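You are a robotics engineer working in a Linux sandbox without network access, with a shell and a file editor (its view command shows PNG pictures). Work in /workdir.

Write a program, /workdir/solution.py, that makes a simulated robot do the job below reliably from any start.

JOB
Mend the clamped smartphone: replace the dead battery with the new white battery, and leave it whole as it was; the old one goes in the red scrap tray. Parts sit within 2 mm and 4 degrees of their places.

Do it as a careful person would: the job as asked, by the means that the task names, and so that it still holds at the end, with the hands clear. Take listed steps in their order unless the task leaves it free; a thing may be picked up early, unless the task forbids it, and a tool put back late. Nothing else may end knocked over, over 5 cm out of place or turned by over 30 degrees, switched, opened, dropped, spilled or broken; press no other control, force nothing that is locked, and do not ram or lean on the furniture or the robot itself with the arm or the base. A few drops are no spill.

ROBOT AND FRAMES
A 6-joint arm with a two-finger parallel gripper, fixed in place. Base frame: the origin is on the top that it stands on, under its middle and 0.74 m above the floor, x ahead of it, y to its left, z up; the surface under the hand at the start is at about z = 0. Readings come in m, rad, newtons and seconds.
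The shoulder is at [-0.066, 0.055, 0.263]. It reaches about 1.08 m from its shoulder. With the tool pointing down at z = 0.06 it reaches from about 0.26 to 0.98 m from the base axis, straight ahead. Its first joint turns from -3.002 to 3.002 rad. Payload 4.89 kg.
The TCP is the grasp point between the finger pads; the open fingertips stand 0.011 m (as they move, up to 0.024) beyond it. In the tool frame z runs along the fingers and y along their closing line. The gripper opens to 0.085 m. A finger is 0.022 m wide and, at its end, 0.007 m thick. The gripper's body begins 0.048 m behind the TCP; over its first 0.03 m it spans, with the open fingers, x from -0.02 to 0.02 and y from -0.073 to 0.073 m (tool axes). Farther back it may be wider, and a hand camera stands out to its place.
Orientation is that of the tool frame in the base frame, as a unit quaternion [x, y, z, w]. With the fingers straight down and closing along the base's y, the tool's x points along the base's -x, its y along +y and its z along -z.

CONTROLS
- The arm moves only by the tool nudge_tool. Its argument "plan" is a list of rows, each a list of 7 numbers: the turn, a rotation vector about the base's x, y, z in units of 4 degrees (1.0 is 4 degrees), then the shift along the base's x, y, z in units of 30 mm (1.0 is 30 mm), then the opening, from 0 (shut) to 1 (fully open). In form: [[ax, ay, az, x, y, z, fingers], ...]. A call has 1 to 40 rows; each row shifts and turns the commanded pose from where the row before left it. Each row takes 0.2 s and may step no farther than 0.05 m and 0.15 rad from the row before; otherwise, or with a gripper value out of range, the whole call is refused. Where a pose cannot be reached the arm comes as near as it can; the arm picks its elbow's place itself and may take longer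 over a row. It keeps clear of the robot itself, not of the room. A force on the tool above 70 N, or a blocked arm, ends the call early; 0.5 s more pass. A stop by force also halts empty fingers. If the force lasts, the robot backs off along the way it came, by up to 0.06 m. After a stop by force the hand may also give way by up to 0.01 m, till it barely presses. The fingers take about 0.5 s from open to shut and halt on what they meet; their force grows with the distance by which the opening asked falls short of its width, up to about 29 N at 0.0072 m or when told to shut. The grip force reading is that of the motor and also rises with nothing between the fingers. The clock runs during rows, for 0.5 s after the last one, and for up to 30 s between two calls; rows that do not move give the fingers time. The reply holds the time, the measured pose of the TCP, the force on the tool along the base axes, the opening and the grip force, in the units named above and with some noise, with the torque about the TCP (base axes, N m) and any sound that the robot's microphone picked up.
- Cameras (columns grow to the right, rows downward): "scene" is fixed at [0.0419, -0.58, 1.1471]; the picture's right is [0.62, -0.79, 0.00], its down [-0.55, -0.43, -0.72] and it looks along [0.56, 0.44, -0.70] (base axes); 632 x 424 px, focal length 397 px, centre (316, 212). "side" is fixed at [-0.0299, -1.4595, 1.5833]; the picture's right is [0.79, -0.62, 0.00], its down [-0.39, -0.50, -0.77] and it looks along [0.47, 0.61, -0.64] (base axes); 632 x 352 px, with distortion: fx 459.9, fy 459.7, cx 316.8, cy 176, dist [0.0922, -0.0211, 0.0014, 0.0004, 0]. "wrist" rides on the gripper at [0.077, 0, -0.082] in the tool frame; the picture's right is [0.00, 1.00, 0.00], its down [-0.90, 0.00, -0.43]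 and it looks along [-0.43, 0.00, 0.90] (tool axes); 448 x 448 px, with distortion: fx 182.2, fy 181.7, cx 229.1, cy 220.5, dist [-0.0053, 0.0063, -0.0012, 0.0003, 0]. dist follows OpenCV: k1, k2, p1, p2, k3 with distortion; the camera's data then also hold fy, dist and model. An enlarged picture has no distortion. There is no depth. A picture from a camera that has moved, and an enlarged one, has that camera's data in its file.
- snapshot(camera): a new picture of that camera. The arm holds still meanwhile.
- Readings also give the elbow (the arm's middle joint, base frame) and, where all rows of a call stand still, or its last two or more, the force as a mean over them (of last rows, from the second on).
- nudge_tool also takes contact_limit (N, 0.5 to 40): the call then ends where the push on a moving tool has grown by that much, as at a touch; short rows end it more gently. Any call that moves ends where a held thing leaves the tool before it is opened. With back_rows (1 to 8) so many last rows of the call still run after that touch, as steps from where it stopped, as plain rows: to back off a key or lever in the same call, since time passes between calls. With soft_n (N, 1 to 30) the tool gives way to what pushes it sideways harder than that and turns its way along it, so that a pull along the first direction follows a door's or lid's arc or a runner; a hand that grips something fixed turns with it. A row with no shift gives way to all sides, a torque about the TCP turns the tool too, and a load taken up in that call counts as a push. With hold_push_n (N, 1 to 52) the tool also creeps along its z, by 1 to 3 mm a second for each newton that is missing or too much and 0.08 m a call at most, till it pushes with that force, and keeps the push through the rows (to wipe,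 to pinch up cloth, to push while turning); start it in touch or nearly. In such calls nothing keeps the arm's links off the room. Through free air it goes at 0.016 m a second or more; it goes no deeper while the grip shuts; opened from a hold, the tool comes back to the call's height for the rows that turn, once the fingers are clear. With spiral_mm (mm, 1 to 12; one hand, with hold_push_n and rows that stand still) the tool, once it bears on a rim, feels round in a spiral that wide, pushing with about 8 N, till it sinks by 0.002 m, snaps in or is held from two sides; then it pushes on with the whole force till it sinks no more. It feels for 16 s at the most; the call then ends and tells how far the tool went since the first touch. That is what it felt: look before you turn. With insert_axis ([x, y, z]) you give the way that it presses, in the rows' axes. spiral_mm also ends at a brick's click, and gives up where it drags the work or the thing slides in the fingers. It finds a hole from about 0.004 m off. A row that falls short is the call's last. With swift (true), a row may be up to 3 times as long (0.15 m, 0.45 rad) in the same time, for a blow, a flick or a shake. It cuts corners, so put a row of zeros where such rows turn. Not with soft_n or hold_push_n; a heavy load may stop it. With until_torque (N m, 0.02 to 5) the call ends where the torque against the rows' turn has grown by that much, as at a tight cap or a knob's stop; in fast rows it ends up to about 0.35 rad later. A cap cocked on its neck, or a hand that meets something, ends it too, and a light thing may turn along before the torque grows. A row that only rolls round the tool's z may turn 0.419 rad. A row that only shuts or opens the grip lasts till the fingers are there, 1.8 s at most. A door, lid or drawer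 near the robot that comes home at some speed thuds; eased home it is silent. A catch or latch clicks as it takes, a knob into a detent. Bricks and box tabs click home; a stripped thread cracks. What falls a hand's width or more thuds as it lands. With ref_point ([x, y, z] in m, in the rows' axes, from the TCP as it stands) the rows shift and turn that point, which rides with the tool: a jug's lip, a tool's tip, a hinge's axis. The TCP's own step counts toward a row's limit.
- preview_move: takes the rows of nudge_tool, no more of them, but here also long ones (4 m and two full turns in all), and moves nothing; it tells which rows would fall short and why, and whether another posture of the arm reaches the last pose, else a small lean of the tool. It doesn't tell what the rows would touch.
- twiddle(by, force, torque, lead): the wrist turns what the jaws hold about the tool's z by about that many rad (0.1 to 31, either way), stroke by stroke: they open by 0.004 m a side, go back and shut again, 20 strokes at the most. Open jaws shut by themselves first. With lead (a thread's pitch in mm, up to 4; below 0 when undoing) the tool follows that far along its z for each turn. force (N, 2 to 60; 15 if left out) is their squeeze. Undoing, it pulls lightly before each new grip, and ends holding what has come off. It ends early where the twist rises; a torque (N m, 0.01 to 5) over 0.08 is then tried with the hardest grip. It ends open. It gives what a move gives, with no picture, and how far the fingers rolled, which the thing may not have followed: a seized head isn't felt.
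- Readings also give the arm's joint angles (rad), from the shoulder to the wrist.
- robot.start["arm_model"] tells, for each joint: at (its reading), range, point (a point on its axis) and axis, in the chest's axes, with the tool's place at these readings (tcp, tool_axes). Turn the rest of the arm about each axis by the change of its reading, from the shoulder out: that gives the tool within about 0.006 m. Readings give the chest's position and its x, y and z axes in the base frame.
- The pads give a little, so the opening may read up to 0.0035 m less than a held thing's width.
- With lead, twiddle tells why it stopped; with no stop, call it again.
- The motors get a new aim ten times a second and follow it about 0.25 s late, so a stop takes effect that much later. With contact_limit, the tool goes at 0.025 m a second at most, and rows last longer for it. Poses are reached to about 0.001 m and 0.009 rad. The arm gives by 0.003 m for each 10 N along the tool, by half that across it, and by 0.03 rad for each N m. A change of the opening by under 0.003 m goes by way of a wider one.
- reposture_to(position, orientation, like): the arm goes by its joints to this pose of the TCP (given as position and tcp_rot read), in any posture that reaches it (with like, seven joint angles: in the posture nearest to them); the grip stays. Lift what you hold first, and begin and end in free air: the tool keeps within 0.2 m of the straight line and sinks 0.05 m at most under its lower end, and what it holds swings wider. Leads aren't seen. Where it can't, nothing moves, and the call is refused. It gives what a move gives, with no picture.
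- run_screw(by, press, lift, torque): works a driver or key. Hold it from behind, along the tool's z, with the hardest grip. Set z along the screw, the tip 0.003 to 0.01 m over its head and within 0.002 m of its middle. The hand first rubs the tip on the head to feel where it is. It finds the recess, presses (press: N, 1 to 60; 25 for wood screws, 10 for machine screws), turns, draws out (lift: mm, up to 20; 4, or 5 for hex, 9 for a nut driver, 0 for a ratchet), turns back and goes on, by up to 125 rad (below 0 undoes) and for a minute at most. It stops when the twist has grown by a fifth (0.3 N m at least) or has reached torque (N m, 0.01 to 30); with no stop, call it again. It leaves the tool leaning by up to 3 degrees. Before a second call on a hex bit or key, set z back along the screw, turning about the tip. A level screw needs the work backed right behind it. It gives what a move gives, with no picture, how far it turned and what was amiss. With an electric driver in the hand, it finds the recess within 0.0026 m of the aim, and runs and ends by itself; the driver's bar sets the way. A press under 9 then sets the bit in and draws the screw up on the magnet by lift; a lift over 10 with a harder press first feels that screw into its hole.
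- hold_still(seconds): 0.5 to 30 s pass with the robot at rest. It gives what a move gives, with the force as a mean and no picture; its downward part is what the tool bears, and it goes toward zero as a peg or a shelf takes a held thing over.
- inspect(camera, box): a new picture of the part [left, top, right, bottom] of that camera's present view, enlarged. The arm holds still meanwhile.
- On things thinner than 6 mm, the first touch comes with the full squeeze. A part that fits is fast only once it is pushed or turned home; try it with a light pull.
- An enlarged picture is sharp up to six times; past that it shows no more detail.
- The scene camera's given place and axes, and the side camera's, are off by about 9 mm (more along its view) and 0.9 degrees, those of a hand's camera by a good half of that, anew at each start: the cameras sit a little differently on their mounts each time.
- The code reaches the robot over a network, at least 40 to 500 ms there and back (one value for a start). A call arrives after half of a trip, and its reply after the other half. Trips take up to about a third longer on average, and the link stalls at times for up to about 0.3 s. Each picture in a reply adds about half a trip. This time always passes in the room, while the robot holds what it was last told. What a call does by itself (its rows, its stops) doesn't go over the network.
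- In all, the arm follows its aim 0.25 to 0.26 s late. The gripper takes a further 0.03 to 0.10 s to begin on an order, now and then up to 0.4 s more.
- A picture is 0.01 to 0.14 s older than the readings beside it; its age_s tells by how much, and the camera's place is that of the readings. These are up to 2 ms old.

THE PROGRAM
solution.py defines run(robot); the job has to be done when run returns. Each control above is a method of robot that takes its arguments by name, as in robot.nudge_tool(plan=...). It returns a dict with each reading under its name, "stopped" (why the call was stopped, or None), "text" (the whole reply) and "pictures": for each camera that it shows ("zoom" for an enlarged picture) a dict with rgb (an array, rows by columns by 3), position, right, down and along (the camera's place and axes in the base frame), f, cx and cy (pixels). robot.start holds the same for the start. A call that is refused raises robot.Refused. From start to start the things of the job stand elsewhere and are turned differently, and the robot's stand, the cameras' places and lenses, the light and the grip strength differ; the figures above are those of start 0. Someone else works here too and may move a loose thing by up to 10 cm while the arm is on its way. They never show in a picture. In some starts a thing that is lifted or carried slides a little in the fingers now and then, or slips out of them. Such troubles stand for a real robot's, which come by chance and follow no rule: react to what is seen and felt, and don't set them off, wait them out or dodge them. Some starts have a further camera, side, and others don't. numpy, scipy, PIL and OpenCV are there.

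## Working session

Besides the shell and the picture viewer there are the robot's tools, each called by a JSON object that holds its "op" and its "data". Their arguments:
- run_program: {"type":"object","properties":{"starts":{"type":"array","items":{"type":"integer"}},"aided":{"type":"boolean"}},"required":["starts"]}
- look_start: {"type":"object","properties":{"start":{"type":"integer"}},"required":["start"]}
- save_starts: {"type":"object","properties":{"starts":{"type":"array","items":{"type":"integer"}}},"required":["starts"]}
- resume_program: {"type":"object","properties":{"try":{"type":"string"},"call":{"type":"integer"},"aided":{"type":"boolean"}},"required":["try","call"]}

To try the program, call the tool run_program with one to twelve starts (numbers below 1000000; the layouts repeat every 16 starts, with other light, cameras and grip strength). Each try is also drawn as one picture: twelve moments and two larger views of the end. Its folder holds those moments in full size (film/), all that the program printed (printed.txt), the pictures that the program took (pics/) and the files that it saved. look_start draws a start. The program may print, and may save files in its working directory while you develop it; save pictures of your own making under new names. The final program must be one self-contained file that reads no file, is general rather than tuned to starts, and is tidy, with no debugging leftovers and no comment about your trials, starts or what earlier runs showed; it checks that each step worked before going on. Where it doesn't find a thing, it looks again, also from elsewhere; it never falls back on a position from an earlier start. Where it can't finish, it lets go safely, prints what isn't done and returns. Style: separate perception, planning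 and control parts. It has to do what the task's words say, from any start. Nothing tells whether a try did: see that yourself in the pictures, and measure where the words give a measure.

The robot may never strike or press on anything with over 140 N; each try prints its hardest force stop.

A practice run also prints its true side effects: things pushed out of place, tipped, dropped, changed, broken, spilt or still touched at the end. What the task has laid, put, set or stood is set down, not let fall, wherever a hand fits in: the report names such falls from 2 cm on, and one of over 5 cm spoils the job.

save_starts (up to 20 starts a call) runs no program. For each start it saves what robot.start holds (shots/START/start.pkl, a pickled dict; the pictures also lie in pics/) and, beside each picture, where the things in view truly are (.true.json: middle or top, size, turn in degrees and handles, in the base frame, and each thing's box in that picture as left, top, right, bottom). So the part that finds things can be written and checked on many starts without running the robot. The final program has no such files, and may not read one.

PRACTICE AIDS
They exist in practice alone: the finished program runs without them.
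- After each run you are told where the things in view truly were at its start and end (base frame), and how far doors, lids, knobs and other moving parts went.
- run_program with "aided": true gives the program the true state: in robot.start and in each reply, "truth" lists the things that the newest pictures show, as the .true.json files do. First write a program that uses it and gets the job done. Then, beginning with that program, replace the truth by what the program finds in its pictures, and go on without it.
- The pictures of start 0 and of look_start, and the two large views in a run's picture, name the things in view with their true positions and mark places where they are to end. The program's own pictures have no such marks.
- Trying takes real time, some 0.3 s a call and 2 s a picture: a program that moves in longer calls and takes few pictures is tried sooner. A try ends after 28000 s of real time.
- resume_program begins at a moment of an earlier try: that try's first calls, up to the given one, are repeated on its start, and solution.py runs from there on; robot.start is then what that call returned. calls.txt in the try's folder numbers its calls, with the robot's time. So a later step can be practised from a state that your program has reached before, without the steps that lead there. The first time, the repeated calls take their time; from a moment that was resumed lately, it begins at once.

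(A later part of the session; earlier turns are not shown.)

```bash
cd /workdir/dev; cat src/c_percep.py
```

```text
# ---------------------------------------------------------------------------------------------------------------
# Perception
# ---------------------------------------------------------------------------------------------------------------

SEARCH_CELL = 2 * MM


def fingertip_reach(opening):
    """How far the fingertips stand beyond the TCP."""
    return np.interp(opening / MM, (20, 35, 45, 55.3, 62.4, 70, 85), (24.1, 23.1, 21.6, 19.9, 18.6, 16.5, 10.9)) * MM


def shades(colours):
    red, green, blue = np.moveaxis(colours, -1, 0)
    return 0.8 * np.stack([0.72 * (red + green + blue), green - red, red - green, red - blue], -1)


def camera_pose(picture):
    axes = np.column_stack([picture["right"], picture["down"], picture["along"]])
    return pose(picture["position"], Rotation.from_matrix(axes).as_rotvec())


class View:
    """A picture with its camera's pose. For the hand camera, tool and opening tell what the gripper hides."""

    def __init__(self, picture, camera=None, tool=None, opening=None):
        self.rgb = np.asarray(picture["rgb"], np.float32)
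        self.focal = float(picture["f"])
        self.centre = np.array([picture["cx"], picture["cy"]], float)
        self.camera = camera_pose(picture) if camera is None else camera
        self.tool, self.opening = tool, opening

    def project(self, points, camera=None):
        camera = self.camera if camera is None else camera
        local = (points - camera[:3, 3]) @ camera[:3, :3]
        return local[..., :2] / np.maximum(local[..., 2:], MM) * self.focal + self.centre

    def point_at(self, pixel, z):
        ray = self.camera[:3, :3] @ np.append((np.asarray(pixel) - self.centre) / self.focal, 1)
        return self.camera[:3, 3] + ray * (z - self.camera[2, 3]) / min(ray[2], -0.01)

    def pixel_size(self, point):
        return norm(point - self.camera[:3, 3]) / self.focal

    def sample(self, pixels, rgb=None):
        pixels = np.asarray(pixels, np.float32)
        return cv2.remap(self.rgb if rgb is None else rgb, pixels[..., 0], pixels[..., 1], cv2.INTER_CUBIC,
                         borderMode=cv2.BORDER_REPLICATE)

    def shows(self, points):
        pixels = self.project(points)
        shown = ((pixels > 3) & (pixels < np.array(self.rgb.shape[1::-1]) - 4)).all(-1)
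        return shown if self.tool is None else shown & ~self._behind_gripper(points)

    def _behind_gripper(self, points):
        to_tool = inv(self.tool)
        points, eye = apply(to_tool, points), apply(to_tool, self.camera[:3, 3])
        tip = fingertip_reach(self.opening)
        hidden = np.zeros(points.shape[:-1], bool)
        for x in (13 * MM, 4 * MM, -4 * MM, -13 * MM):
            share = (eye[0] - x) / np.maximum(eye[0] - points[..., 0], eye[0] - x)
            side = abs(eye[1] + share * (points[..., 1] - eye[1])) - self.opening / 2
            above_tip = tip + 2 * MM - (eye[2] + share * (points[..., 2] - eye[2]))
            thickness = np.interp(above_tip, (8 * MM, 10 * MM, 35 * MM, 60 * MM), (10 * MM, 20 * MM, 24 * MM, 70 * MM))
            finger = (above_tip > 0) & (side > -2 * MM) & (side < thickness)
            palm = (above_tip > 68 * MM) & (side < thickness)
            hidden |= (points[..., 0] < 13 * MM) & (finger | palm)
        return hidden

    def laid_on(self, plane, radius, cell):
        """The picture laid on a frame's xy plane: its colours, which cells it shows, and the cells' places."""
        offsets = np.arange(-round(radius / cell), round(radius / cell) + 1) * cell
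        x, y = np.meshgrid(offsets, offsets)
        places = apply(plane, np.stack([x, y, np.zeros_like(x)], -1))
        smooth = cv2.GaussianBlur(self.rgb, (0, 0), max(0.4 * cell / self.pixel_size(plane[:3, 3]), 0.3))
        return np.maximum(self.sample(self.project(places), smooth), 0), self.shows(places), places


class Matches:
    """The picture's edges that lie next to those of a drawing at a given pose."""

    def __init__(self, view, drawing, frame, reach):
        points, clear = self._clear_edges(view, drawing, frame)
        world, normals = apply(frame, points), drawing.normals @ frame[:3, :3].T
        clear &= view.shows(world) & (drawing.bold | (reach < 1))
        pixels = view.project(world)
        tangent = view.project(world + np.cross(frame[:3, 2], normals) * MM) - pixels
        across = tangent[:, ::-1] * (1, -1) / np.maximum(norm(tangent, axis=1, keepdims=True), 1e-9)
        per_mm = np.sum((view.project(world + normals * MM) - pixels) * across, axis=1)
        across, per_mm = across * np.sign(per_mm)[:, None], np.maximum(abs(per_mm), 1e-3)
        span = np.clip(reach * np.median(per_mm), 2.0, 40.0)
        shift, found = self._steepest_step(view, pixels, across, tangent, drawing.contrast, span)
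        found &= clear
        self.view, self.bold = view, drawing.bold[found]
        self.expected = max(np.sum(clear & drawing.bold), 0.3 * np.sum(drawing.bold))
        self.points, self.pixels = points[found], (pixels + across * shift[:, None])[found]
        self.across = (across / per_mm[:, None])[found]
        self.tolerance = max(drawing.slack, 0.6 / np.median(per_mm))

    @staticmethod
    def _clear_edges(view, drawing, frame):
        """An edge whose side wall faces the camera counts only where that wall looks thin."""
        sight = apply(inv(frame), view.camera[:3, 3]) - drawing.points
        wall_width = drawing.wall * np.sum(sight * drawing.normals, axis=1) / np.maximum(sight[:, 2], MM)
        points = drawing.points.copy()
        points[:, 2] -= np.where(wall_width > 0, drawing.wall / 2, 0)
        return points, wall_width < 1.2 * MM

    @staticmethod
    def _steepest_step(view, pixels, across, tangent, contrast, span):
        steps = np.arange(-np.ceil(span) - 2, np.ceil(span) + 2.1, 0.5)
        lines = pixels[:, None] + across[:, None] * steps[:, None]
        profile = shades(np.mean([view.sample(lines + tangent[:, None] * s) for s in (-0.4, 0, 0.4)], axis=0))

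        def fall(values):
            level = cv2.GaussianBlur(np.einsum("ijk,ik->ij", values, contrast).astype(np.float32), (9, 1), 1.4)
            return level[:, :-2] - level[:, 2:]

        plain, within_hue = fall(profile), fall(np.maximum(profile, 0))
        before, here, after, steps = plain[:, :-2], plain[:, 1:-1], plain[:, 2:], steps[2:-2]
        peaks = np.where((here >= before) & (here > after), within_hue[:, 1:-1], 0)
        best = (np.sqrt(np.maximum(peaks, 0)) * np.exp(-0.5 * (steps / span) ** 2)).argmax(1)
        pick = np.arange(len(pixels)), best
        bend = np.minimum(before[pick] - 2 * here[pick] + after[pick], -1e-6)
        return steps[best] + 0.25 * (before[pick] - after[pick]) / bend, peaks[pick] > 3

    def misfit(self, frame, camera=None):
        """How far each edge of the picture lies from the drawing's, in mm."""
        return np.sum((self.view.project(apply(frame, self.points), camera) - self.pixels) * self.across, axis=1)


def robust_solve(misfit, damping, scale, rounds=4):
    """The parameters, near zero, that make misfit small, with little weight on misfits well over scale."""
    x = np.zeros(len(damping))
    for _ in range(rounds):
        error = misfit(x)
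        slope = np.column_stack([(misfit(x + step) - error) / 1e-6 for step in np.eye(len(x)) * 1e-6])
        weighted = slope / (1 + (error[:, None] / scale) ** 2)
        x -= np.linalg.solve(weighted.T @ slope + np.diag(damping ** 2), weighted.T @ error + damping ** 2 * x)
    return x


@dataclass
class Sighting:
    """A part's pose, the share of its visible edges that agree with it, and the matched edges."""
    pose: np.ndarray
    quality: float
    matches: Matches


def fit(view, drawing, frame, freedom=FREELY, reaches=(4, 3, 2, 1.2, 0.8, 0.6)):
    """Move a drawing from a rough pose till its edges lie on the picture's."""
    basis = np.eye(6)[:, freedom]
    for reach in reaches:
        matches = Matches(view, drawing, frame, reach)
        if len(matches.points) < 20:
            return Sighting(frame, 0.0, matches)
        damping = reach * np.array([40, 40, 120, 15, 15, 3.0]) @ basis
        step = robust_solve(lambda x: matches.misfit(frame @ twist(basis @ x)), damping,
                            max(0.25 * reach, 0.4 * matches.tolerance), rounds=3)
        frame = frame @ twist(basis @ step)
    agreeing = abs(matches.misfit(frame)) < matches.tolerance
    bonus = np.sum(agreeing & ~matches.bold) / 2
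    return Sighting(frame, (np.sum(agreeing & matches.bold) + bonus) / (matches.expected + bonus), matches)


def edge_responses(colours, shown, contrasts):
    """For each contrast and each of 16 directions, a map of how clearly such an edge runs through a cell."""
    valid = cv2.erode(shown.astype(np.uint8), np.ones((3, 3), np.uint8))
    responses = []
    for contrast in contrasts:
        level = (np.maximum(shades(np.log(colours + 25)), 0) @ contrast).astype(np.float32)
        dx, dy = cv2.Sobel(level, -1, 1, 0) / 8, cv2.Sobel(level, -1, 0, 1) / 8
        weight = valid / (np.hypot(dx, dy) + 0.08)
        dx, dy = (cv2.GaussianBlur(d * weight, (0, 0), 0.8) for d in (dx, dy))
        responses.append([(-dx * np.cos(a) - dy * np.sin(a)).astype(np.float32) for a in np.arange(16) * np.pi / 8])
    return responses


def rough_poses(view, drawing, plane, radius):
    """For each turn of a drawing within a plane, the pose at which its edges lie best on the picture's, scored."""
    chosen = np.flatnonzero(drawing.bold)[::max(1, drawing.bold.sum() // 100)]
    points, normals = drawing.points[chosen], drawing.normals[chosen]
    contrasts, kinds = np.unique(drawing.contrast[chosen], axis=0, return_inverse=True)
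    margin = int((drawing.radius + 10 * MM) / SEARCH_CELL)
    colours, shown, places = view.laid_on(plane, radius + margin * SEARCH_CELL, SEARCH_CELL)
    responses = edge_responses(colours, shown, contrasts)
    size = len(places) - 2 * margin
    eye = apply(inv(plane), view.camera[:3, 3])
    parallax = -points[:, 2:] * eye[:2] / max(eye[2], 0.05)
    for yaw in np.arange(0, 360, 6) * DEG:
        turned = flat_pose((0, 0, 0), yaw)
        cells = np.round((apply(turned, points)[:, :2] + parallax) / SEARCH_CELL).astype(int) + margin
        directions = np.round((np.arctan2(normals[:, 1], normals[:, 0]) + yaw) * 8 / np.pi).astype(int) % 16
        score = np.zeros((size, size), np.float32)
        for (column, row), kind, direction in zip(np.clip(cells, 0, 2 * margin), kinds.ravel(), directions):
            score += responses[kind][direction][row:row + size, column:column + size]
        row, column = np.unravel_index(score.argmax(), score.shape)
        yield score[row, column], pose(places[row + margin, column + margin], rotvec_of(plane @ turned))


def search(view, drawing, planes, radius, freedom=FREELY):
    """The best sighting of a drawing in any of the planes, within radius of that plane's origin."""
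    candidates = [candidate for plane in planes for candidate in rough_poses(view, drawing, plane, radius)]
    distinct = []
    for _, frame in sorted(candidates, key=lambda candidate: -candidate[0]):
        if all(distance > 10 * MM or angle > 10 * DEG for distance, angle in (gap(frame, other) for other in distinct)):
            distinct.append(frame)
            if len(distinct) == 6:
                break
    return max((fit(view, drawing, frame, freedom) for frame in distinct), key=lambda sighting: sighting.quality)


def calibrate(sightings, mount):
    """The hand camera's true pose on the tool and the phone's pose, from several sightings of the closed phone."""
    phone = flat_pose((*sightings[0].pose[:2, 3], PHONE_TOP), yaw_of(sightings[0].pose))

    def adjusted(x):
        return mount @ twist(x[:6]), phone @ flat_pose((x[6], x[7], 0), x[8])

    def misfit(x):
        new_mount, new_phone = adjusted(x)
        return np.concatenate([s.matches.misfit(new_phone, s.matches.view.tool @ new_mount) for s in sightings])

    for scale in (10, 0.4):
        mount, phone = adjusted(robust_solve(misfit, np.array([10, 10, 10, 10, 10, 10, 1, 1, 1.0]), scale, rounds=6))
    return mount, phone, np.median(abs(misfit(np.zeros(9))))


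def bare_bench(view, plane, radius, cell):
    """A map, in a frame's xy plane, of where the picture shows the bench's bare wood."""
    colours, shown, places = view.laid_on(plane, radius, cell)
    level = np.log(cv2.medianBlur(colours, 3) + 10)
    look = np.dstack([level[..., 0] - level[..., 1], level[..., 1] - level[..., 2], level.mean(-1)])
    near = shown & (norm(places - plane[:3, 3], axis=-1) < radius / 2)
    return shown & (abs(look - np.median(look[near], axis=0)) < (0.13, 0.15, 0.7)).all(-1), places


def green_spots(view):
    """Where on the bench the green patches of a picture would lie, the largest first."""
    red, green, blue = cv2.split(view.rgb + 10)
    mask = (green > 1.15 * red) & (green > 0.97 * blue) & (green > 45)
    count, _, stats, centres = cv2.connectedComponentsWithStats(mask.astype(np.uint8))
    spots = []
    for k in range(1, count):
        point = view.point_at(centres[k], PHONE_TOP)
        area = stats[k, cv2.CC_STAT_AREA] * view.pixel_size(point) ** 2
        if 0.15 < norm(point[:2]) < 1.0 and area > 4e-4:
            spots.append((area, point))
    return [point for _, point in sorted(spots, key=lambda spot: -spot[0])]
```

```bash
cd /workdir/dev; cat src/d_plan.py src/e_control.py
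```

```text
# ---------------------------------------------------------------------------------------------------------------
# Planning
# ---------------------------------------------------------------------------------------------------------------

# The fingers point down and close across a part, with the hand camera over the part's -y end.
HAND_ON_PART = flat_pose((0, 0, 0), 90 * DEG) @ pose(rotvec=(0, np.pi, 0))
OVER_LEAFLET, OVERVIEW_HEIGHT, TRAVEL_HEIGHT, CARRY_HEIGHT = 0.31, 0.22, 0.10, 42 * MM
LEAFLET_LINE = 0.09  # The leaflet stands behind the clamp, farther than this from the phone's middle.
ROBOT_CLEARANCE, LOOKOUT_RADIUS = 0.40, 0.42
FINGER_WIDTH = 22 * MM
LEANS = np.array([0, -2, -4, -6, -8, -11, -14]) * DEG
HAND_TURNS, STEEPEST_HAND = (-120 * DEG, 60 * DEG), 15 * DEG
SEAT_SHIFTS = np.array([(0, 0, 0)] * 3 + [(0.8, 0, 0), (-0.8, 0, 0), (0, 0.8, 0), (0, -0.8, 0)]) * MM
MAP_CELL = 4 * MM


def hand_at(frame, offset=(0, 0, 0), yaw=0.0, pitch=0.0):
    """The tool's pose at an offset in a frame, set as for gripping a part that lies like that frame."""
    return frame @ flat_pose(offset, yaw) @ pose(rotvec=(pitch, 0, 0)) @ HAND_ON_PART


def fingertips_at(frame, point, opening, lean):
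    """The tool's pose with its fingertips at a point in a frame, leaning about their closing line."""
    dip = max(FINGER_WIDTH / 2 * np.sin(abs(lean)) - 0.7 * MM, 0)
    return hand_at(frame, np.add(point, (0, 0, dip)), pitch=lean) @ pose((0, 0, -fingertip_reach(opening)))


def gripping(grip, frame, lean):
    """The tool's pose for a grip on a part. The fingers close parallel to its top, but tip with it only so far."""
    spot = (levelled(frame) if tilt_of(frame) < 2.5 * DEG else frame) @ flat_pose(grip.point, grip.turn)
    slope = np.arcsin(spot[2, 1])
    spot = spot @ pose(rotvec=(np.clip(slope, -STEEPEST_HAND, STEEPEST_HAND) - slope, 0, 0))
    return fingertips_at(spot, (0, 0, 0), grip.width, lean)


def ways(start, end):
    """Lists of waypoints between two poses: the straight way, then ever wider swings round the robot's body."""
    yield [end]
    shift, turn = difference(start, end)
    halfway = pose(start[:3, 3] + shift / 2, rotvec_of(pose(rotvec=turn / 2) @ start))
    for swing in (0.04, 0.08, 0.14):
        yield [outward(halfway, swing), end]


def corners(part, frame, margin=0.0):
    width, length, thickness = part.size
    return apply(frame, [(i * (width / 2 + margin), j * (length / 2 + margin), z)
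                         for i in (-1, 1) for j in (-1, 1) for z in (0, -thickness)])


def levelled(frame):
    return flat_pose(frame[:3, 3], yaw_of(frame))


def level_planes(point, heights):
    return [pose((point[0], point[1], z)) for z in heights]


def leaning_planes(point):
    return [pose((point[0], point[1], z), lean * np.array([np.cos(way), np.sin(way), 0]))
            for z, lean in ((15 * MM, 20 * DEG), (35 * MM, 20 * DEG), (22 * MM, 42 * DEG))
            for way in np.arange(0, 360, 45) * DEG]


def lookouts(tool):
    """Poses from which to look for the phone: higher up, nearer to the robot, and on an arc toward straight ahead."""
    x, y, z = tool[:3, 3]
    high = at_height(tool, max(z, OVER_LEAFLET))
    yield high
    yield outward(high, LOOKOUT_RADIUS - np.hypot(x, y))
    bearing = np.arctan2(y, x)
    for swung in np.arange(0, abs(bearing) + 30 * DEG, 30 * DEG):
        way = bearing - np.sign(bearing) * swung
        yield hand_at(flat_pose((0, 0, 0), way - 90 * DEG), (0, LOOKOUT_RADIUS, high[2, 3]))


class Bench:
    """Plans poses and paths. Its frame lies on the bench under the phone, with y toward the leaflet."""

    def __init__(self, phone):
        self.phone = phone
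        self.frame = at_height(phone, 0)

    def local(self, point):
        return apply(inv(self.frame), point)

    def seat(self, part):
        return self.phone @ pose(part.seat)

    def overview(self, x=0.10, y=-0.06):
        return hand_at(self.frame, (x, y, OVERVIEW_HEIGHT))

    def way_in(self, tool):
        """Waypoints toward the overview that lead over the leaflet, if the hand begins behind its foot."""
        start, goal = self.local(tool[:3, 3]), self.overview()
        if start[1] < 0.03:
            return []
        share = (start[1] - 0.03) / (start[1] - self.local(goal[:3, 3])[1])
        high = at_height(tool, max(tool[2, 3], OVER_LEAFLET))
        clear = high.copy()
        clear[:2, 3] += share * (goal[:2, 3] - tool[:2, 3])
        return [high, clear]

    def calibration_poses(self):
        return [hand_at(self.frame, offset, yaw * DEG, pitch * DEG) for offset, yaw, pitch in (
            ((0.0, 0.04, 0.13), 0, 0), ((0.05, 0.02, 0.11), 0, 0), ((0.03, 0.02, 0.11), -55, 0),
            ((0.0, 0.0, 0.11), 0, -15), ((-0.02, 0.02, 0.15), 0, 0), ((-0.01, 0.03, 0.13), 50, 0),
            ((0.0, 0.05, 0.10), 0, 0))]

    def vantage(self, point, height, ahead=0.03):
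        """A pose from which the hand camera sees a point of the bench clear of the fingers."""
        x, y, _ = self.local(point)
        return hand_at(self.frame, (x, min(y + ahead, LEAFLET_LINE), height))

    def is_off_phone(self, part, frame):
        local = self.local(corners(part, frame))[:, :2]
        return (local.min(0) > (0.05, 0.09)).any() or (local.max(0) < (-0.05, -0.09)).any()

    def excess_turn(self, frame, turn):
        """How far beyond its range the hand would be if it were turned so far from crosswise over a part."""
        middle = np.mean(HAND_TURNS)
        hand = middle + wrap(yaw_of(frame) + turn - yaw_of(self.frame) - middle)
        return hand - np.clip(hand, *HAND_TURNS)

    def choose_grip(self, part, frame, misses):
        """The grip to try after so many misses. Grips with which the fingers close most nearly level come first.

        A battery in the phone is taken at the gaps in the phone's walls.
        """
        grips = sorted(part.grips, key=lambda grip: int(abs((frame @ flat_pose(grip.point, grip.turn))[2, 0]) / 0.09))
        x, y, z = apply(inv(frame), self.seat(part)[:3, 3])
        if part.size == BATTERY_SIZE and abs(x) < 10 * MM and abs(y) < 40 * MM and z > -5.5 * MM:
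            grips = [replace(grip, point=(0, np.clip(grip.point[1] + y, -25 * MM, 25 * MM), grip.point[2]))
                     if grip.turn == 0 else grip for grip in grips if grip.turn == 0 or tilt_of(frame) > 3 * DEG]
        grip = grips[misses % len(grips)]
        return grip if abs(self.excess_turn(frame, grip.turn)) < 5 * DEG else replace(grip, turn=grip.turn + np.pi)

    def lies_in_seat(self, part, frame, aside, above):
        """Whether a part lies square in its seat, at most so far aside of it and above it."""
        error = inv(self.seat(part)) @ frame
        return (norm(error[:2, 3]) < aside and error[2, 3] < above
                and abs(yaw_of(error)) < 2 * DEG and tilt_of(error) < 3.5 * DEG)

    def parking_spots(self, part, view):
        """Poses for a part on bare bench within easy reach, nearest to the phone first."""
        bare, places = bare_bench(view, at_height(levelled(view.tool @ inv(HAND_ON_PART)), 0), 0.36, MAP_CELL)
        columns, rows = (int((side + 0.05) / MAP_CELL) | 1 for side in part.size[:2])
        roomy = cv2.erode(bare.astype(np.uint8), np.ones((rows, columns), np.uint8), borderValue=0) > 0
        places = places[roomy]
        places = places[norm(places, axis=1) > ROBOT_CLEARANCE]
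        places = places[self.local(places)[:, 1] + part.size[1] / 2 < LEAFLET_LINE]
        while len(places):
            place = places[norm(places - self.frame[:3, 3], axis=1).argmin()]
            yield flat_pose((*place[:2], part.size[2]), yaw_of(self.frame))
            places = places[norm(places - place, axis=1) > 0.07]

    def route(self, part, start, end):
        """The poses through which a part is carried, so that it passes in front of the leaflet."""
        for frame in (start, end):
            excess = self.local(corners(part, frame))[:, 1].max() - LEAFLET_LINE
            if excess > 0:
                yield pose(-excess * self.frame[:3, 1]) @ frame
        yield end

    def in_tray(self, tray):
        """The dead battery's pose in the middle of the tray."""
        turn = wrap(2 * (yaw_of(tray) - yaw_of(self.frame))) / 2
        return flat_pose((*tray[:2, 3], 8 * MM), yaw_of(self.frame) + turn) @ pose((0, -6 * MM, 0))


def carried(part, held, tool):
    """The tool's pose moved up or down so that the held part just clears everything on the bench."""
    return raised(tool, CARRY_HEIGHT - corners(part, tool @ held)[:, 2].min())


def held_well(part, held):
    """Whether a part can go into its seat as it lies in the fingers."""
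    usual = part.grips[0]
    x, y, z = apply(inv(held), (0, 0, fingertip_reach(usual.width))) - usual.point
    return np.hypot(x, y) < 20 * MM and z > -3 * MM and tilt_of(held) < 18 * DEG


# ---------------------------------------------------------------------------------------------------------------
# Control
# ---------------------------------------------------------------------------------------------------------------

ROW_TURN, ROW_SHIFT, FULL_OPENING = 4 * DEG, 30 * MM, 85 * MM
TOUCH_FORCE, GUARD_FORCE = 3.0, 10.0
PUSH_FORCES = (3.0, 6.0, 10.0)
SQUEEZE = 10 * MM
NOTHING = (0, 0, 0)


class Arm:
    """Moves the tool and keeps its latest readings. latched counts, by ear, the parts that are fast in the phone."""

    def __init__(self, robot):
        self.robot = robot
        self.asked_opening = min(robot.start["opening"], FULL_OPENING)
        self.latched = len(STACK)
        self._read(robot.start)

    def _read(self, reply):
        self.tool = pose(reply["position"], Rotation.from_quat(reply["tcp_rot"]).as_rotvec())
        self.opening, self.stopped = reply["opening"], reply["stopped"]
        self.fell_short = "out of reach" in reply["text"]
        self.force = np.array(reply.get("mean force", reply["force"]))

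    def _listen(self, reply):
        heard = " ".join(re.findall(r"heard: (.*)", reply["text"]))
        self.latched = min(max(self.latched + heard.count("snap") - heard.count("pop"), 0), len(STACK))
        return reply

    @staticmethod
    def _rows(shift, turn, count, opening):
        row = np.concatenate([np.divide(turn, ROW_TURN), np.divide(shift, ROW_SHIFT)]) / max(count, 1)
        return [[*row.tolist(), min(opening / FULL_OPENING, 1.0)]] * count

    def reaches(self, *waypoints):
        """Whether the arm could go through the waypoints from where it is."""
        rows = [row for start, end in zip([self.tool, *waypoints], waypoints)
                for row in self._rows(*difference(start, end), 8, self.asked_opening + SQUEEZE)]
        return "fall short" not in self.robot.preview_move(plan=rows)["text"]

    def step(self, shift=NOTHING, turn=NOTHING, stride=0.04, rest=2, **options):
        """Shift and turn the tool in rows of at most stride, then let it settle. True if all rows ran."""
        count = int(np.ceil(max(norm(shift) / stride, norm(turn) / 0.12)))
        rows = self._rows(shift, turn, count, self.asked_opening)
        rows += self._rows(NOTHING, NOTHING, rest, self.asked_opening)
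        for first in range(0, len(rows), 40):
            self._read(self._listen(self.robot.nudge_tool(plan=rows[first:first + 40], **options)))
            if self.stopped and "left the tool" in self.stopped:
                raise Retry("it slipped out of the fingers")
            if self.stopped or self.fell_short:
                return False
        return True

    def move(self, target, **options):
        return self.step(*difference(self.tool, target), **options)

    def go(self, target, **options):
        """A move through free air, which has to arrive."""
        if not self.move(target, **options):
            raise Retry(f"a move was stopped ({self.stopped or 'out of reach'})")

    def cross(self, target, stride=0.04):
        """Go to a pose by the shortest way that is in reach. False if there is none."""
        for way in ways(self.tool, target):
            if self.reaches(*way):
                if all(self.move(waypoint, stride=stride, rest=3) for waypoint in way):
                    return True
                if self.stopped:
                    raise Retry(f"a move was stopped ({self.stopped})")
        return False

    def align(self, target, tolerance):
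        """Correct the tool's pose till it lies at the target as closely as the arm allows."""
        for _ in range(5):
            distance, angle = gap(self.tool, target)
            if norm((self.tool - target)[:2, 3]) < tolerance and distance < 1.2 * MM and angle < 0.4 * DEG:
                return
            self.go(target, stride=0.01)

    def travel(self, target):
        """Go over a pose at a height at which the fingers clear the things on the bench. False if out of reach."""
        if self.tool[2, 3] < TRAVEL_HEIGHT - 5 * MM:
            self.go(at_height(self.tool, TRAVEL_HEIGHT), stride=0.02, rest=0)
        return self.cross(at_height(target, max(target[2, 3], TRAVEL_HEIGHT)))

    def feel(self, target, force=TOUCH_FORCE):
        """Creep down to a pose or till something is touched. Tells how far short of the pose the tool ended."""
        for _ in range(4):
            touched = not self.move(target, stride=MM, contact_limit=force)
            short = -apply(inv(target), self.tool[:3, 3])[2]
            if touched or abs(short) < 0.5 * MM:
                break
        return short

    def push_home(self, target, wanted):
        """Push toward a pose, a little harder each time, till so many parts are fast."""
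        for force in PUSH_FORCES:
            self.feel(target, force)
            if self.latched >= wanted:
                self.latched = wanted
                return

    def unload(self):
        """Give way to the forces on the tool, so that nothing springs when the fingers open."""
        for _ in range(4):
            self.step(rest=3)
            if norm(self.force) < 3:
                return
            self.step(self.force * (0.1 * MM, 0.1 * MM, 0.2 * MM), rest=1)

    def set_fingers(self, opening):
        self.asked_opening = opening
        self.step(rest=3)

    def grasp(self, width):
        """Close the fingers on a thing, lightly at first. True if they find it as wide as that."""
        self.set_fingers(width - SQUEEZE / 3)
        self.set_fingers(width - SQUEEZE)
        return abs(self.opening - width + MM) < 3 * MM

    def back_off(self):
        """Draw the empty fingers back."""
        with suppress(Retry):
            self.step(self.tool[:3, 2] * -20 * MM, stride=5 * MM)

    def picture(self, camera):
        return self._listen(self.robot.snapshot(camera=camera))["pictures"][camera]

    def enlarged(self, camera, whole, pixels=None):
        """An enlarged picture of the square, within a camera's whole view, that holds the pixels."""
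        size = np.array(whole.rgb.shape[1::-1])
        pixels = np.clip([(0, 0), size] if pixels is None else pixels, 0, size)
        half = np.clip(np.ptp(pixels, axis=0).max() / 2, 30, size.min() / 2)
        middle = np.clip((pixels.min(0) + pixels.max(0)) / 2, half, size - half)
        box = [int(value) for value in (*(middle - half), *(middle + half))]
        return self._listen(self.robot.inspect(camera=camera, box=box))["pictures"]["zoom"]


class HandCamera:
    """Takes enlarged pictures with the wrist camera and tells where they were taken from."""

    def __init__(self, arm):
        self.arm = arm
        self.lens = View(arm.robot.start["pictures"]["wrist"])
        self.stated_mount = self.mount = inv(arm.tool) @ self.lens.camera

    def view(self, points=None):
        """A view that takes in the points, or the camera's whole field."""
        pixels = None if points is None else self.lens.project(points, self.arm.tool @ self.mount)
        picture = self.arm.enlarged("wrist", self.lens, pixels)
        tool = camera_pose(picture) @ inv(self.stated_mount)
        tool[:3, 3] = self.arm.tool[:3, 3]
        return View(picture, tool @ self.mount, tool, self.arm.opening)
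```

```bash
cd /workdir/dev; cat src/f_job.py src/z_debug.py
```

```text
# ---------------------------------------------------------------------------------------------------------------
# Skills: finding and handling the parts
# ---------------------------------------------------------------------------------------------------------------

LIKELY, SURE, CLEAN = 0.55, 0.72, 0.85
RESTING_HEIGHTS = (4 * MM, 17 * MM, 30 * MM, 40 * MM)


class Finder:
    """Takes the hand camera about to find the phone and the parts, and remembers where each was last."""

    def __init__(self, arm):
        self.arm, self.camera = arm, HandCamera(arm)
        self.bench = None
        self.places = {}

    def spot_phone(self):
        """The phone's rough pose if any camera, the hand's first, shows it from where the arm is now."""
        for name in sorted(self.arm.robot.start["pictures"], key=lambda camera: camera != "wrist"):
            whole = View(self.arm.picture(name))
            for spot in green_spots(whole)[:5]:
                view = View(self.arm.enlarged(name, whole, whole.project(square(spot, 0.13))))
                found = search(view, COVER.drawing, [pose(spot)], 0.06, LEVEL)
                if found.quality > LIKELY and abs(found.pose[2, 3] - PHONE_TOP) < 0.05:
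                    return flat_pose(view.point_at(view.project(found.pose[:3, 3]), PHONE_TOP), yaw_of(found.pose))
        return None

    def find_phone(self):
        phone = self.spot_phone()
        for lookout in lookouts(self.arm.tool):
            if phone is None and self.arm.reaches(lookout):
                self.arm.go(lookout, contact_limit=GUARD_FORCE)
                phone = self.spot_phone()
        if phone is None:
            raise Unfinished("the phone was not found")
        return phone

    def settle_in(self):
        """Go to the phone, and measure its pose and the hand camera's."""
        self.bench = Bench(self.find_phone())
        if not (all(map(self.look_from, self.bench.way_in(self.arm.tool))) and self.look_from(self.bench.overview())):
            raise Retry("there is no way to it")
        view = self.camera.view(corners(COVER, self.bench.phone, 0.09))
        found = search(view, COVER.drawing, [self.bench.phone], 0.1, LEVEL)
        if found.quality < LIKELY:
            raise Retry("the hand camera does not show the phone")
        self.bench = Bench(at_height(found.pose, PHONE_TOP))
        sightings = []
        for target in self.bench.calibration_poses():
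            expected = sightings[-1].pose if sightings else self.bench.phone
            if self.arm.cross(target) and (sighting := self.sight(COVER, expected)):
                sightings.append(sighting)
        if len(sightings) < 5:
            raise Retry("the hand camera shows the phone too poorly")
        mount, phone, misfit = calibrate(sightings, self.camera.mount)
        if misfit > 0.3:
            raise Retry("the views of the phone do not agree")
        self.camera.mount, self.bench = mount, Bench(phone)
        self.places = {part: self.bench.seat(part) for part in (COVER, PLATE, DEAD_BATTERY)}

    def sight(self, part, frame):
        """A sighting of a part near a pose, or None. Glare may hide edges, so less will do right at that pose."""
        view = self.camera.view(corners(part, frame, 12 * MM))
        sighting = fit(view, part.drawing, frame, part.freedom)
        if sighting.quality < CLEAN:
            planes = [frame] if part is TRAY else [raised(frame, rise) for rise in (-8 * MM, 0, 8 * MM)]
            others = (fit(view, part.drawing, frame, part.freedom, reaches=(1.2, 0.8, 0.6)),
                      search(view, part.drawing, planes, 20 * MM, part.freedom))
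            sighting = max(sighting, *others, key=lambda candidate: candidate.quality)
        distance, angle = gap(sighting.pose, frame)
        if sighting.quality < (LIKELY if distance < 4 * MM and angle < 4 * DEG else SURE):
            return None
        self.places[part] = sighting.pose
        return sighting

    def look_from(self, viewpoint):
        """Go to a viewpoint or, if that is too near the robot, to one farther out."""
        return any(self.arm.travel(outward(viewpoint, push)) for push in (0, 0.03, 0.06, 0.12))

    def look_closely(self, part, frame):
        self.look_from(self.bench.vantage(frame[:3, 3], TRAVEL_HEIGHT + max(part.size[1] - 0.12, 0)))
        return self.sight(part, frame)

    def searches(self, part):
        """Where to look for a part: the tool's pose, the planes to search, and how far."""
        heights = (TRAY.size[2],) if part is TRAY else RESTING_HEIGHTS
        if part in self.places:
            last = self.places[part][:3, 3]
            yield self.bench.vantage(last, 0.15), level_planes(last, heights), 0.14
            if part is not TRAY:
                yield self.bench.vantage(last, 0.12), leaning_planes(last), 0.07
        for x, y in ((0.10, -0.06), (0.25, 0.0), (0.0, 0.0), (0.2, -0.15), (0.38, 0.0)):
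            yield self.bench.overview(x, y), level_planes(apply(self.bench.frame, (x + 0.05, y, 0)), heights), 0.25

    def locate(self, part):
        """A part's pose as a close look shows it now."""
        if part in self.places and self.look_closely(part, self.places[part]):
            return self.places[part]
        for vantage, planes, radius in self.searches(part):
            self.look_from(vantage)
            view = self.camera.view(square(planes[0][:3, 3], radius))
            found = search(view, part.drawing, planes, radius, part.freedom)
            if found.quality > LIKELY and self.look_closely(part, found.pose):
                return self.places[part]
        raise Unfinished(f"the {part.name} was not found")

    def free_spots(self, part):
        """Up to three places on the bench where the hand can lay a part down."""
        for x, y in ((0.10, -0.06), (0.28, 0.06), (0.42, 0.0)):
            self.look_from(self.bench.overview(x, y))
            spots = (spot for spot in self.bench.parking_spots(part, self.camera.view())
                     if self.arm.reaches(outward(gripping(part.grips[0], spot, 0), -20 * MM)))
            if chosen := list(islice(spots, 3)):
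                return chosen
        return []


class Handler:
    """Picks a part up and brings it somewhere. held is the part's pose in the tool's frame."""

    def __init__(self, arm, finder):
        self.arm, self.finder = arm, finder
        self.part, self.grip, self.held, self.spots = None, None, None, []
        self.misses = 0

    def least_lean(self, poses_at):
        """The least lean of the hand with which it has room to spare at all the poses that poses_at(lean) gives."""
        for lean in LEANS:
            tight = [outward(raised(target, -3 * MM), -7 * MM) for target in poses_at(lean)]
            if all(self.arm.reaches(outward(at_height(target, TRAVEL_HEIGHT), 0.04), target) for target in tight):
                return lean
        return LEANS[-1]

    def pick(self, part):
        """Grip a part and lift it, having first found room to lay it down."""
        arm, bench = self.arm, self.finder.bench
        expected = self.finder.places[part]
        self.grip = grip = bench.choose_grip(part, expected, self.misses)
        arm.asked_opening = grip.width + (10 * MM if part.size == BATTERY_SIZE else 14 * MM)
        self.spots = [*self.finder.free_spots(part), expected]
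        frames = [expected, bench.seat(part)] if part in STACK and grip.turn == 0 else [expected]
        lean = self.least_lean(lambda lean: [gripping(grip, frame, lean) for frame in frames])
        stand_off = pose((0, 0, -(22 * MM if part is COVER else 14 * MM)))
        above = gripping(grip, expected, lean) @ stand_off
        self.misses += 1
        if not arm.travel(above):
            raise Retry("it lies out of reach")
        arm.go(above, stride=5 * MM, rest=3, contact_limit=GUARD_FORCE)
        sighting = self.finder.sight(part, expected)
        if sighting is None or gap(sighting.pose, expected)[0] > 10 * MM:
            raise Retry("it is no longer where it was")
        target = gripping(grip, sighting.pose, lean)
        arm.align(target @ stand_off, 0.6 * MM)
        if arm.feel(target) > 1.2 * MM:
            raise Retry("the fingers met something on the way down")
        if not arm.grasp(grip.width):
            raise Retry("the fingers did not close on it")
        self.part, self.held = part, inv(arm.tool) @ sighting.pose
        latched = arm.latched
        self.lift()
        self.misses = 0
        if part in STACK:
            arm.latched = min(latched, STACK.index(part))

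    def has_grip(self):
        return self.part is not None and self.arm.opening > self.grip.width - SQUEEZE / 2

    def check_hold(self):
        """Measure how the part lies in the fingers, and tell its pose."""
        sighting = self.finder.sight(self.part, self.arm.tool @ self.held)
        if not self.has_grip():
            raise Retry("it slipped out of the fingers")
        if sighting is None:
            raise Retry("it cannot be seen in the fingers")
        self.held = inv(sighting.matches.view.tool) @ sighting.pose
        return sighting.pose

    def tool_for(self, frame):
        return frame @ inv(self.held)

    def lift(self):
        rise = carried(self.part, self.held, self.arm.tool)[2, 3] - self.arm.tool[2, 3]
        self.arm.step((0, 0, max(rise, 2 * MM)), stride=4 * MM)
        self.check_hold()

    def carry(self, frame):
        """Bring the part over a pose, low over the bench. False if there is no way."""
        stops = self.finder.bench.route(self.part, self.arm.tool @ self.held, frame)
        arrivals = [self.arm.cross(carried(self.part, self.held, self.tool_for(stop)), stride=0.02) for stop in stops]
        self.check_hold()
        return arrivals[-1]

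    def set_down(self, frame):
        """Lower the part to a pose and let go. False, with the part lifted again, if it lands too high."""
        self.arm.go(self.tool_for(raised(frame, 28 * MM)), stride=0.01, rest=0)
        if self.arm.feel(self.tool_for(raised(frame, -4 * MM))) > 9 * MM:
            self.lift()
            return False
        self.let_go()
        return True

    def let_go(self):
        self.arm.unload()
        self.release()

    def release(self):
        """Open the fingers where they are and draw them back."""
        if self.part:
            self.finder.places[self.part] = self.arm.tool @ self.held
            opening, self.part = self.grip.width + 9 * MM, None
        else:
            opening = max(self.arm.asked_opening, min(self.arm.opening + 5 * MM, FULL_OPENING))
        self.arm.set_fingers(opening)
        self.arm.back_off()

    def park(self):
        for spot in self.spots:
            spot = spot @ flat_pose((0, 0, 0), -self.finder.bench.excess_turn(spot, self.grip.turn))
            if self.carry(spot) and self.set_down(spot):
                return
        raise Unfinished(f"the {self.part.name} could not be laid down")

    def scrap(self):
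        finder = self.finder
        if not self.carry(finder.bench.in_tray(finder.places[TRAY])):
            raise Retry("the tray is out of reach")
        if finder.sight(TRAY, finder.places[TRAY]) is None:
            raise Retry("the tray is no longer where it was")
        if not self.set_down(finder.bench.in_tray(finder.places[TRAY])):
            raise Retry("it did not reach the tray's floor")

    def seat(self):
        """Lower the part into its seat, steering by the hand camera, and push it home."""
        arm, part, bench = self.arm, self.part, self.finder.bench
        if not self.carry(bench.seat(part)):
            raise Retry("its seat is out of reach")
        for shift in SEAT_SHIFTS:
            if not held_well(part, self.held):
                raise Retry("it lies badly in the fingers")
            aim = bench.seat(part) @ pose(shift)
            arm.align(self.tool_for(raised(aim, part.lead_in)), MM)
            self.check_hold()
            arm.align(self.tool_for(raised(aim, part.lead_in)), 0.35 * MM)
            arm.feel(self.tool_for(raised(aim, -3 * MM)))
            frame = self.check_hold()
            if bench.lies_in_seat(part, frame, 1.2 * MM, 4.4 * MM if part is NEW_BATTERY else 2 * MM):
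                self.let_go()
                if arm.latched >= STACK.index(part):
                    self.press(part)
                return
            arm.step((0, 0, aim[2, 3] + part.lead_in - frame[2, 3]), stride=3 * MM)
            self.check_hold()
        raise Retry("it does not go into its seat")

    def press(self, part):
        """Push a part that lies in its seat home with the fingertips."""
        arm, bench = self.arm, self.finder.bench
        sighting = self.finder.sight(part, bench.seat(part))
        if sighting is None or not bench.lies_in_seat(part, sighting.pose, 2 * MM, 4 * MM):
            raise Retry("it did not sink into its seat")
        arm.asked_opening = 4 * MM
        touch_at = partial(fingertips_at, bench.seat(part), part.push_point, arm.asked_opening)
        touch = touch_at(self.least_lean(lambda lean: [touch_at(lean)]))
        arm.go(raised(touch, 14 * MM), stride=5 * MM, rest=3)
        arm.push_home(raised(touch, -5 * MM), STACK.index(part) + 1)
        arm.back_off()

    def recover(self):
        """After a failed attempt: lay down what the fingers still hold, or else draw them back."""
        if self.has_grip():
            self.arm.move(carried(self.part, self.held, self.arm.tool), stride=4 * MM)
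            self.park()
        else:
            self.release()

    def withdraw(self):
        """Lower what the fingers still hold till it rests, let go, and take the hand clear."""
        with suppress(Retry):
            if self.has_grip():
                self.arm.feel(self.tool_for(at_height(self.arm.tool @ self.held, 0)))
        with suppress(Retry):
            if self.part:
                self.release()
            if self.finder.places:
                self.finder.look_from(self.finder.bench.overview())


# ---------------------------------------------------------------------------------------------------------------
# The job
# ---------------------------------------------------------------------------------------------------------------

ATTEMPTS = 24


@dataclass
class Step:
    text: str
    part: Part
    deliver: callable
    is_done: callable
    attempts: int = 0


class Repair:
    """Works through the steps. Each attempt begins with a look, so a step ends only when it is seen to be done."""

    def __init__(self, robot):
        self.arm = Arm(robot)
        self.finder = Finder(self.arm)
        self.handler = Handler(self.arm, self.finder)
        self.steps = [self.take_off(COVER), self.take_off(PLATE), self.throw_out("put"),
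                      *map(self.put_in, STACK), self.throw_out("leave")]

    def take_off(self, part):
        return Step(f"take off the {part.name}", part, self.handler.park, self.is_parked)

    def throw_out(self, verb):
        return Step(f"{verb} the dead battery in the scrap tray", DEAD_BATTERY, self.handler.scrap, self.is_scrapped)

    def put_in(self, part):
        return Step(f"fit the {part.name}", part, self.handler.seat, self.is_seated)

    def is_parked(self, part):
        frame = self.finder.locate(part)
        return self.finder.bench.is_off_phone(part, frame) and corners(part, frame)[:, 2].max() < part.size[2] + 4 * MM

    def is_scrapped(self, part):
        tray, frame = self.finder.locate(TRAY), self.finder.locate(part)
        inside = abs(apply(inv(tray), corners(part, frame))[:, :2]) < np.array(TRAY.size[:2]) / 2
        return inside.all() and corners(part, frame)[:, 2].max() < 14 * MM

    def is_seated(self, part):
        frame = self.finder.locate(part)
        return self.arm.latched > STACK.index(part) and self.finder.bench.lies_in_seat(part, frame, 1.5 * MM, 2 * MM)

    def prepare(self):
        for _ in range(3):
            try:
                return self.finder.settle_in()
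            except Retry as trouble:
                print(f"Finding the phone: {trouble}.")
        raise Unfinished("the phone could not be measured")

    def attempt(self, step):
        self.arm.asked_opening = FULL_OPENING
        if step.is_done(step.part):
            print(f"Done: {self.steps.pop(0).text}.")
        elif step.deliver == self.handler.seat and self.arm.latched < STACK.index(step.part):
            print(f"A part under the {step.part.name} has come loose.")
            self.steps[:0] = [self.take_off(step.part), self.put_in(STACK[STACK.index(step.part) - 1])]
        else:
            self.handler.pick(step.part)
            if self.handler.grip.turn == 0:
                step.deliver()
            else:
                self.handler.park()

    def work(self):
        self.prepare()
        troubled = False
        while self.steps:
            step = self.steps[0]
            step.attempts += 1
            if step.attempts > ATTEMPTS:
                raise Unfinished(f"no attempt to {step.text} worked")
            try:
                if troubled:
                    self.handler.recover()
                    troubled = False
                self.attempt(step)
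            except Retry as trouble:
                print(f"Trouble with the {step.part.name}: {trouble}.")
                troubled = True


def run(robot):
    repair = Repair(robot)
    try:
        repair.work()
    except (Unfinished, robot.Refused) as trouble:
        print(f"Stopped: {trouble}. Not done: {'; '.join(step.text for step in repair.steps)}.")
    with suppress(robot.Refused):
        repair.handler.withdraw()


# ======== DEBUG
import pickle as _pk, time as _time
np.set_printoptions(precision=2, suppress=True, linewidth=200)
_log = {'n': 0, 'R': None, 'reply': None}
import builtins as _b
def print(*a):
    with open('log.txt', 'a') as f: _b.print(*a, file=f)
    if str(a[0]).startswith(('Stopped', 'Finding', 'A part')): _b.print(*a)
def _d(T):
    R = _log['R']
    if R is not None and R.bench is not None: T = inv(R.bench.frame) @ T
    return f'{T[:3,3]*1000} yaw {yaw_of(T)/DEG:.2f} tilt {T[:2,2]/DEG}'
def _truth(key):
    for t in (_log['reply'] or {}).get('truth', []):
        if key in t['name'] and 'centre' in t: return f"TRUE {t['centre']} {t['yaw']} tilt {t.get('tilt')}"
    return ''
_KEY = {COVER: 'back cover', PLATE: 'plate', NEW_BATTERY: 'white', DEAD_BATTERY: 'dead', TRAY: 'tray'}
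def _wrap(cls, name, after=None, before=None):
    f = getattr(cls, name) if cls else globals()[name]
    def g(*a, **k):
        if before: before(*a, **k)
        r = f(*a, **k)
        if after: after(r, *a, **k)
        return r
    setattr(cls, name, g) if cls else globals().__setitem__(name, g)
def _rd(r, arm, reply):
    _log['reply'] = reply
    h = re.findall(r'heard: (.*)', reply['text'])
    if h or reply['stopped'] or arm.fell_short or _log.get('verbose'):
        print(f"      [{reply['time_s']}] {_d(arm.tool @ inv(HAND_ON_PART))} F {arm.force} T {reply['ft_torque']} o {arm.opening} {h or ''} {(reply['stopped'] or '')[:60]} {'SHORT' if arm.fell_short else ''}")
_wrap(Arm, '_read', _rd)
_wrap(Finder, '__init__', lambda r, s, robot: _log.update(R=s))
def _save(view, tag):
    _log['v'] = _log.get('v', 0) + 1
    _pk.dump(dict(rgb=view.rgb.astype(np.uint8), f=view.focal, cx=view.centre[0], cy=view.centre[1], camera=view.camera, tool=view.tool, opening=view.opening, tag=tag), open(f"v{_log['v']:03d}.pkl", 'wb'))
    return _log['v']
def _name(d): return next(p.name for p in _KEY if p.drawing is d)
_wrap(None, 'search', lambda r, view, d, planes, radius, *a: print(f"    search v{_save(view, (_name(d), r.pose, planes, radius))} {_name(d)} n{len(planes)} r{radius}: q {r.quality:.2f} {_d(r.pose)}"))
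_wrap(Finder, 'sight', lambda r, s, part, frame: print(f"    sight {part.name}: " + (f"v{_save(r.matches.view, (part.name, r.pose))} q {r.quality:.2f} {_d(r.pose)} {_truth(_KEY[part])}" if r else 'NONE')))
_wrap(None, 'calibrate', lambda r, sightings, mount: print('  calib', len(sightings), 'mount', (inv(mount) @ r[0])[:3, 3] * 1000, rotvec_of(inv(mount) @ r[0]) / DEG, 'phone', r[1][:3, 3] * 1000, round(yaw_of(r[1]) / DEG, 2), 'misfit', round(r[2], 3), _truth('back cover')))
_wrap(Finder, 'free_spots', lambda r, f, part: print('    spots', [np.round(f.bench.local(s[:3, 3])[:2] * 1000) for s in r]))
_wrap(Handler, 'least_lean', lambda r, *a: r and print('    lean', r / DEG))
_wrap(Arm, 'reaches', lambda r, s, *w: r or print('    unreachable', [_d(x @ inv(HAND_ON_PART))[:40] for x in w]))
_wrap(Handler, 'check_hold', lambda r, s: print('    held', (inv(s.held)[:3, 3] - np.array(s.grip.point) - [0, 0, fingertip_reach(s.grip.width)]) * 1000, rotvec_of(inv(s.held) @ inv(HAND_ON_PART)) / DEG, 'ff', _log['reply']['finger_force']))
for _c, _n in ((Handler, 'pick'), (Handler, 'park'), (Handler, 'scrap'), (Handler, 'seat'), (Handler, 'press'), (Handler, 'recover'), (Handler, 'withdraw'), (Finder, 'locate')):
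    _wrap(_c, _n, before=lambda s, *a, _n=_n: print(f"  {_n} {a[0].name if a else ''} t={_log['reply']['time_s']} call={_log['n']} cpu={_time.process_time():.0f}"))
_wrap(Arm, 'feel', lambda r, s, t, *a: print(f"    feel short {r * 1000:.1f} lateral {apply(inv(t), s.tool[:3, 3])[:2] * 1000} F {s.force}"))
_wrap(Arm, 'set_fingers', lambda r, s, o: print(f"    fingers {o * 1000:.0f} -> {s.opening * 1000:.1f} ff {_log['reply']['finger_force']} F {s.force} z {s.tool[2, 3] * 1000:.1f}"))
def _ls(r, arm, reply):
    _log['n'] += 1
    if 'position' not in reply and 'heard' in reply['text']: print('PICTURE REPLY', list(reply), reply['text'])
_wrap(Arm, '_listen', _ls)
_wrap(Arm, 'reaches', lambda *a: _log.update(n=_log['n'] + 1))

_wrap(Bench, 'choose_grip', lambda g, b, part, frame, misses: print('    grip', np.array(g.point) * 1000, round(g.turn / DEG), 'misses', misses))
```

```bash
cd /workdir; cp -r dev/src dev/src_bak048; grep -n -E "pick|Trouble|lean|spots|Stopped|Done|sight camera" runs/048_start190/log.txt | cut -c1-170 | head -70; cat runs/048_start190/calls.txt | wc -l
```

```text
22:  pick back cover t=44.6 call=44 cpu=7
25:    spots [array([425.,   1.]), array([477., -47.])]
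28:    lean -4.0
44:Done: take off the back cover.
46:    sight camera cover plate: v24 q 0.90 [-0.09 48.46 30.25] yaw 0.12 tilt [-1.88  0.22] 
47:  pick camera cover plate t=103.3 call=84 cpu=8
53:    spots [array([131., -65.]), array([283.,  30.])]
54:    sight camera cover plate: v25 q 1.00 [-0.21 48.04 30.7 ] yaw 0.10 tilt [0.38 0.96] 
59:    sight camera cover plate: v26 q 1.00 [-0.73 47.6  43.29] yaw 0.09 tilt [ 0.24 -0.19] 
62:    sight camera cover plate: v27 q 1.00 [131.4  -65.67  43.28] yaw 0.08 tilt [-0.02  0.21] 
68:    sight camera cover plate: v28 q 0.94 [130.75 -64.61   1.59] yaw 0.04 tilt [-0.16 -0.1 ] 
69:Done: take off the camera cover plate.
75:  pick dead battery t=158.6 call=126 cpu=9
78:    spots [array([257.,  41.]), array([329.,  45.]), array([521.,   1.])]
82:    lean -6.0
101:Done: put the dead battery in the scrap tray.
105:  pick new battery t=222.1 call=173 cpu=13
108:    spots [array([255.,  41.]), array([327.,  45.]), array([522.,  -5.])]
112:    lean -6.0
134:    lean -4.0
139:Done: fit the new battery.
141:    sight camera cover plate: v48 q 0.95 [130.83 -64.65   1.65] yaw 0.08 tilt [-0.11 -0.1 ] 
142:  pick camera cover plate t=285.6 call=228 cpu=15
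148:    spots [array([288.,  36.])]
150:    sight camera cover plate: NONE
151:Trouble with the camera cover plate: it is no longer where it was.
156:    sight camera cover plate: NONE
170:    sight camera cover plate: v52 q 0.99 [  80.66 -149.      1.08] yaw 0.58 tilt [0.03 0.04] 
171:  pick camera cover plate t=317.4 call=266 cpu=18
177:    spots [array([131., -68.]), array([287.,  36.])]
185:    lean -14.0
187:Trouble with the camera cover plate: a move was stopped (out of reach).
203:    sight camera cover plate: v53 q 0.99 [  80.82 -148.9     1.35] yaw 0.57 tilt [-0.01 -0.02] 
204:  pick camera cover plate t=347.5 call=308 cpu=19
210:    spots [array([131., -68.]), array([312.,  35.])]
218:    lean -14.0
223:Trouble with the camera cover plate: it lies out of reach.
239:    sight camera cover plate: v54 q 0.99 [  80.65 -148.93    1.17] yaw 0.60 tilt [-0.01  0.05] 
240:  pick camera cover plate t=366.0 call=345 cpu=19
246:    spots [array([132., -68.]), array([284.,  36.])]
254:    lean -14.0
256:Trouble with the camera cover plate: a move was stopped (out of reach).
272:    sight camera cover plate: v55 q 0.99 [  80.64 -148.88    1.29] yaw 0.55 tilt [-0.   -0.03] 
273:  pick camera cover plate t=392.7 call=385 cpu=19
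279:    spots [array([132., -68.]), array([284.,  36.])]
287:    lean -14.0
289:Trouble with the camera cover plate: a move was stopped (out of reach).
305:    sight camera cover plate: v56 q 0.99 [  80.72 -148.93    1.22] yaw 0.56 tilt [-0.   -0.03] 
306:  pick camera cover plate t=419.2 call=425 cpu=19
312:    spots [array([129., -64.]), array([314.,  35.])]
320:    lean -14.0
325:Trouble with the camera cover plate: it lies out of reach.
341:    sight camera cover plate: v57 q 0.99 [  80.55 -149.04    0.91] yaw 0.55 tilt [ 0.04 -0.05] 
342:  pick camera cover plate t=437.7 call=462 cpu=20
347:    spots [array([130., -68.]), array([283.,  35.])]
355:    lean -14.0
357:Trouble with the camera cover plate: a move was stopped (out of reach).
377:    sight camera cover plate: v58 q 0.96 [  80.37 -148.88    1.61] yaw 0.58 tilt [ 0.07 -0.14] 
378:  pick camera cover plate t=456.0 call=501 cpu=20
384:    spots [array([133., -64.]), array([285.,  36.])]
392:    lean -14.0
394:Trouble with the camera cover plate: a move was stopped (out of reach).
407:    sight camera cover plate: v59 q 0.96 [  80.63 -148.77    1.64] yaw 0.55 tilt [-0.1  -0.14] 
408:  pick camera cover plate t=484.5 call=536 cpu=20
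415:    spots [array([132., -68.]), array([311.,  36.])]
423:    lean -14.0
428:Trouble with the camera cover plate: it lies out of reach.
444:    sight camera cover plate: v60 q 0.99 [  80.66 -148.9     1.2 ] yaw 0.55 tilt [-0.02 -0.04] 
445:  pick camera cover plate t=504.7 call=575 cpu=21
451:    spots [array([132., -65.]), array([288.,  37.])]
1129
```

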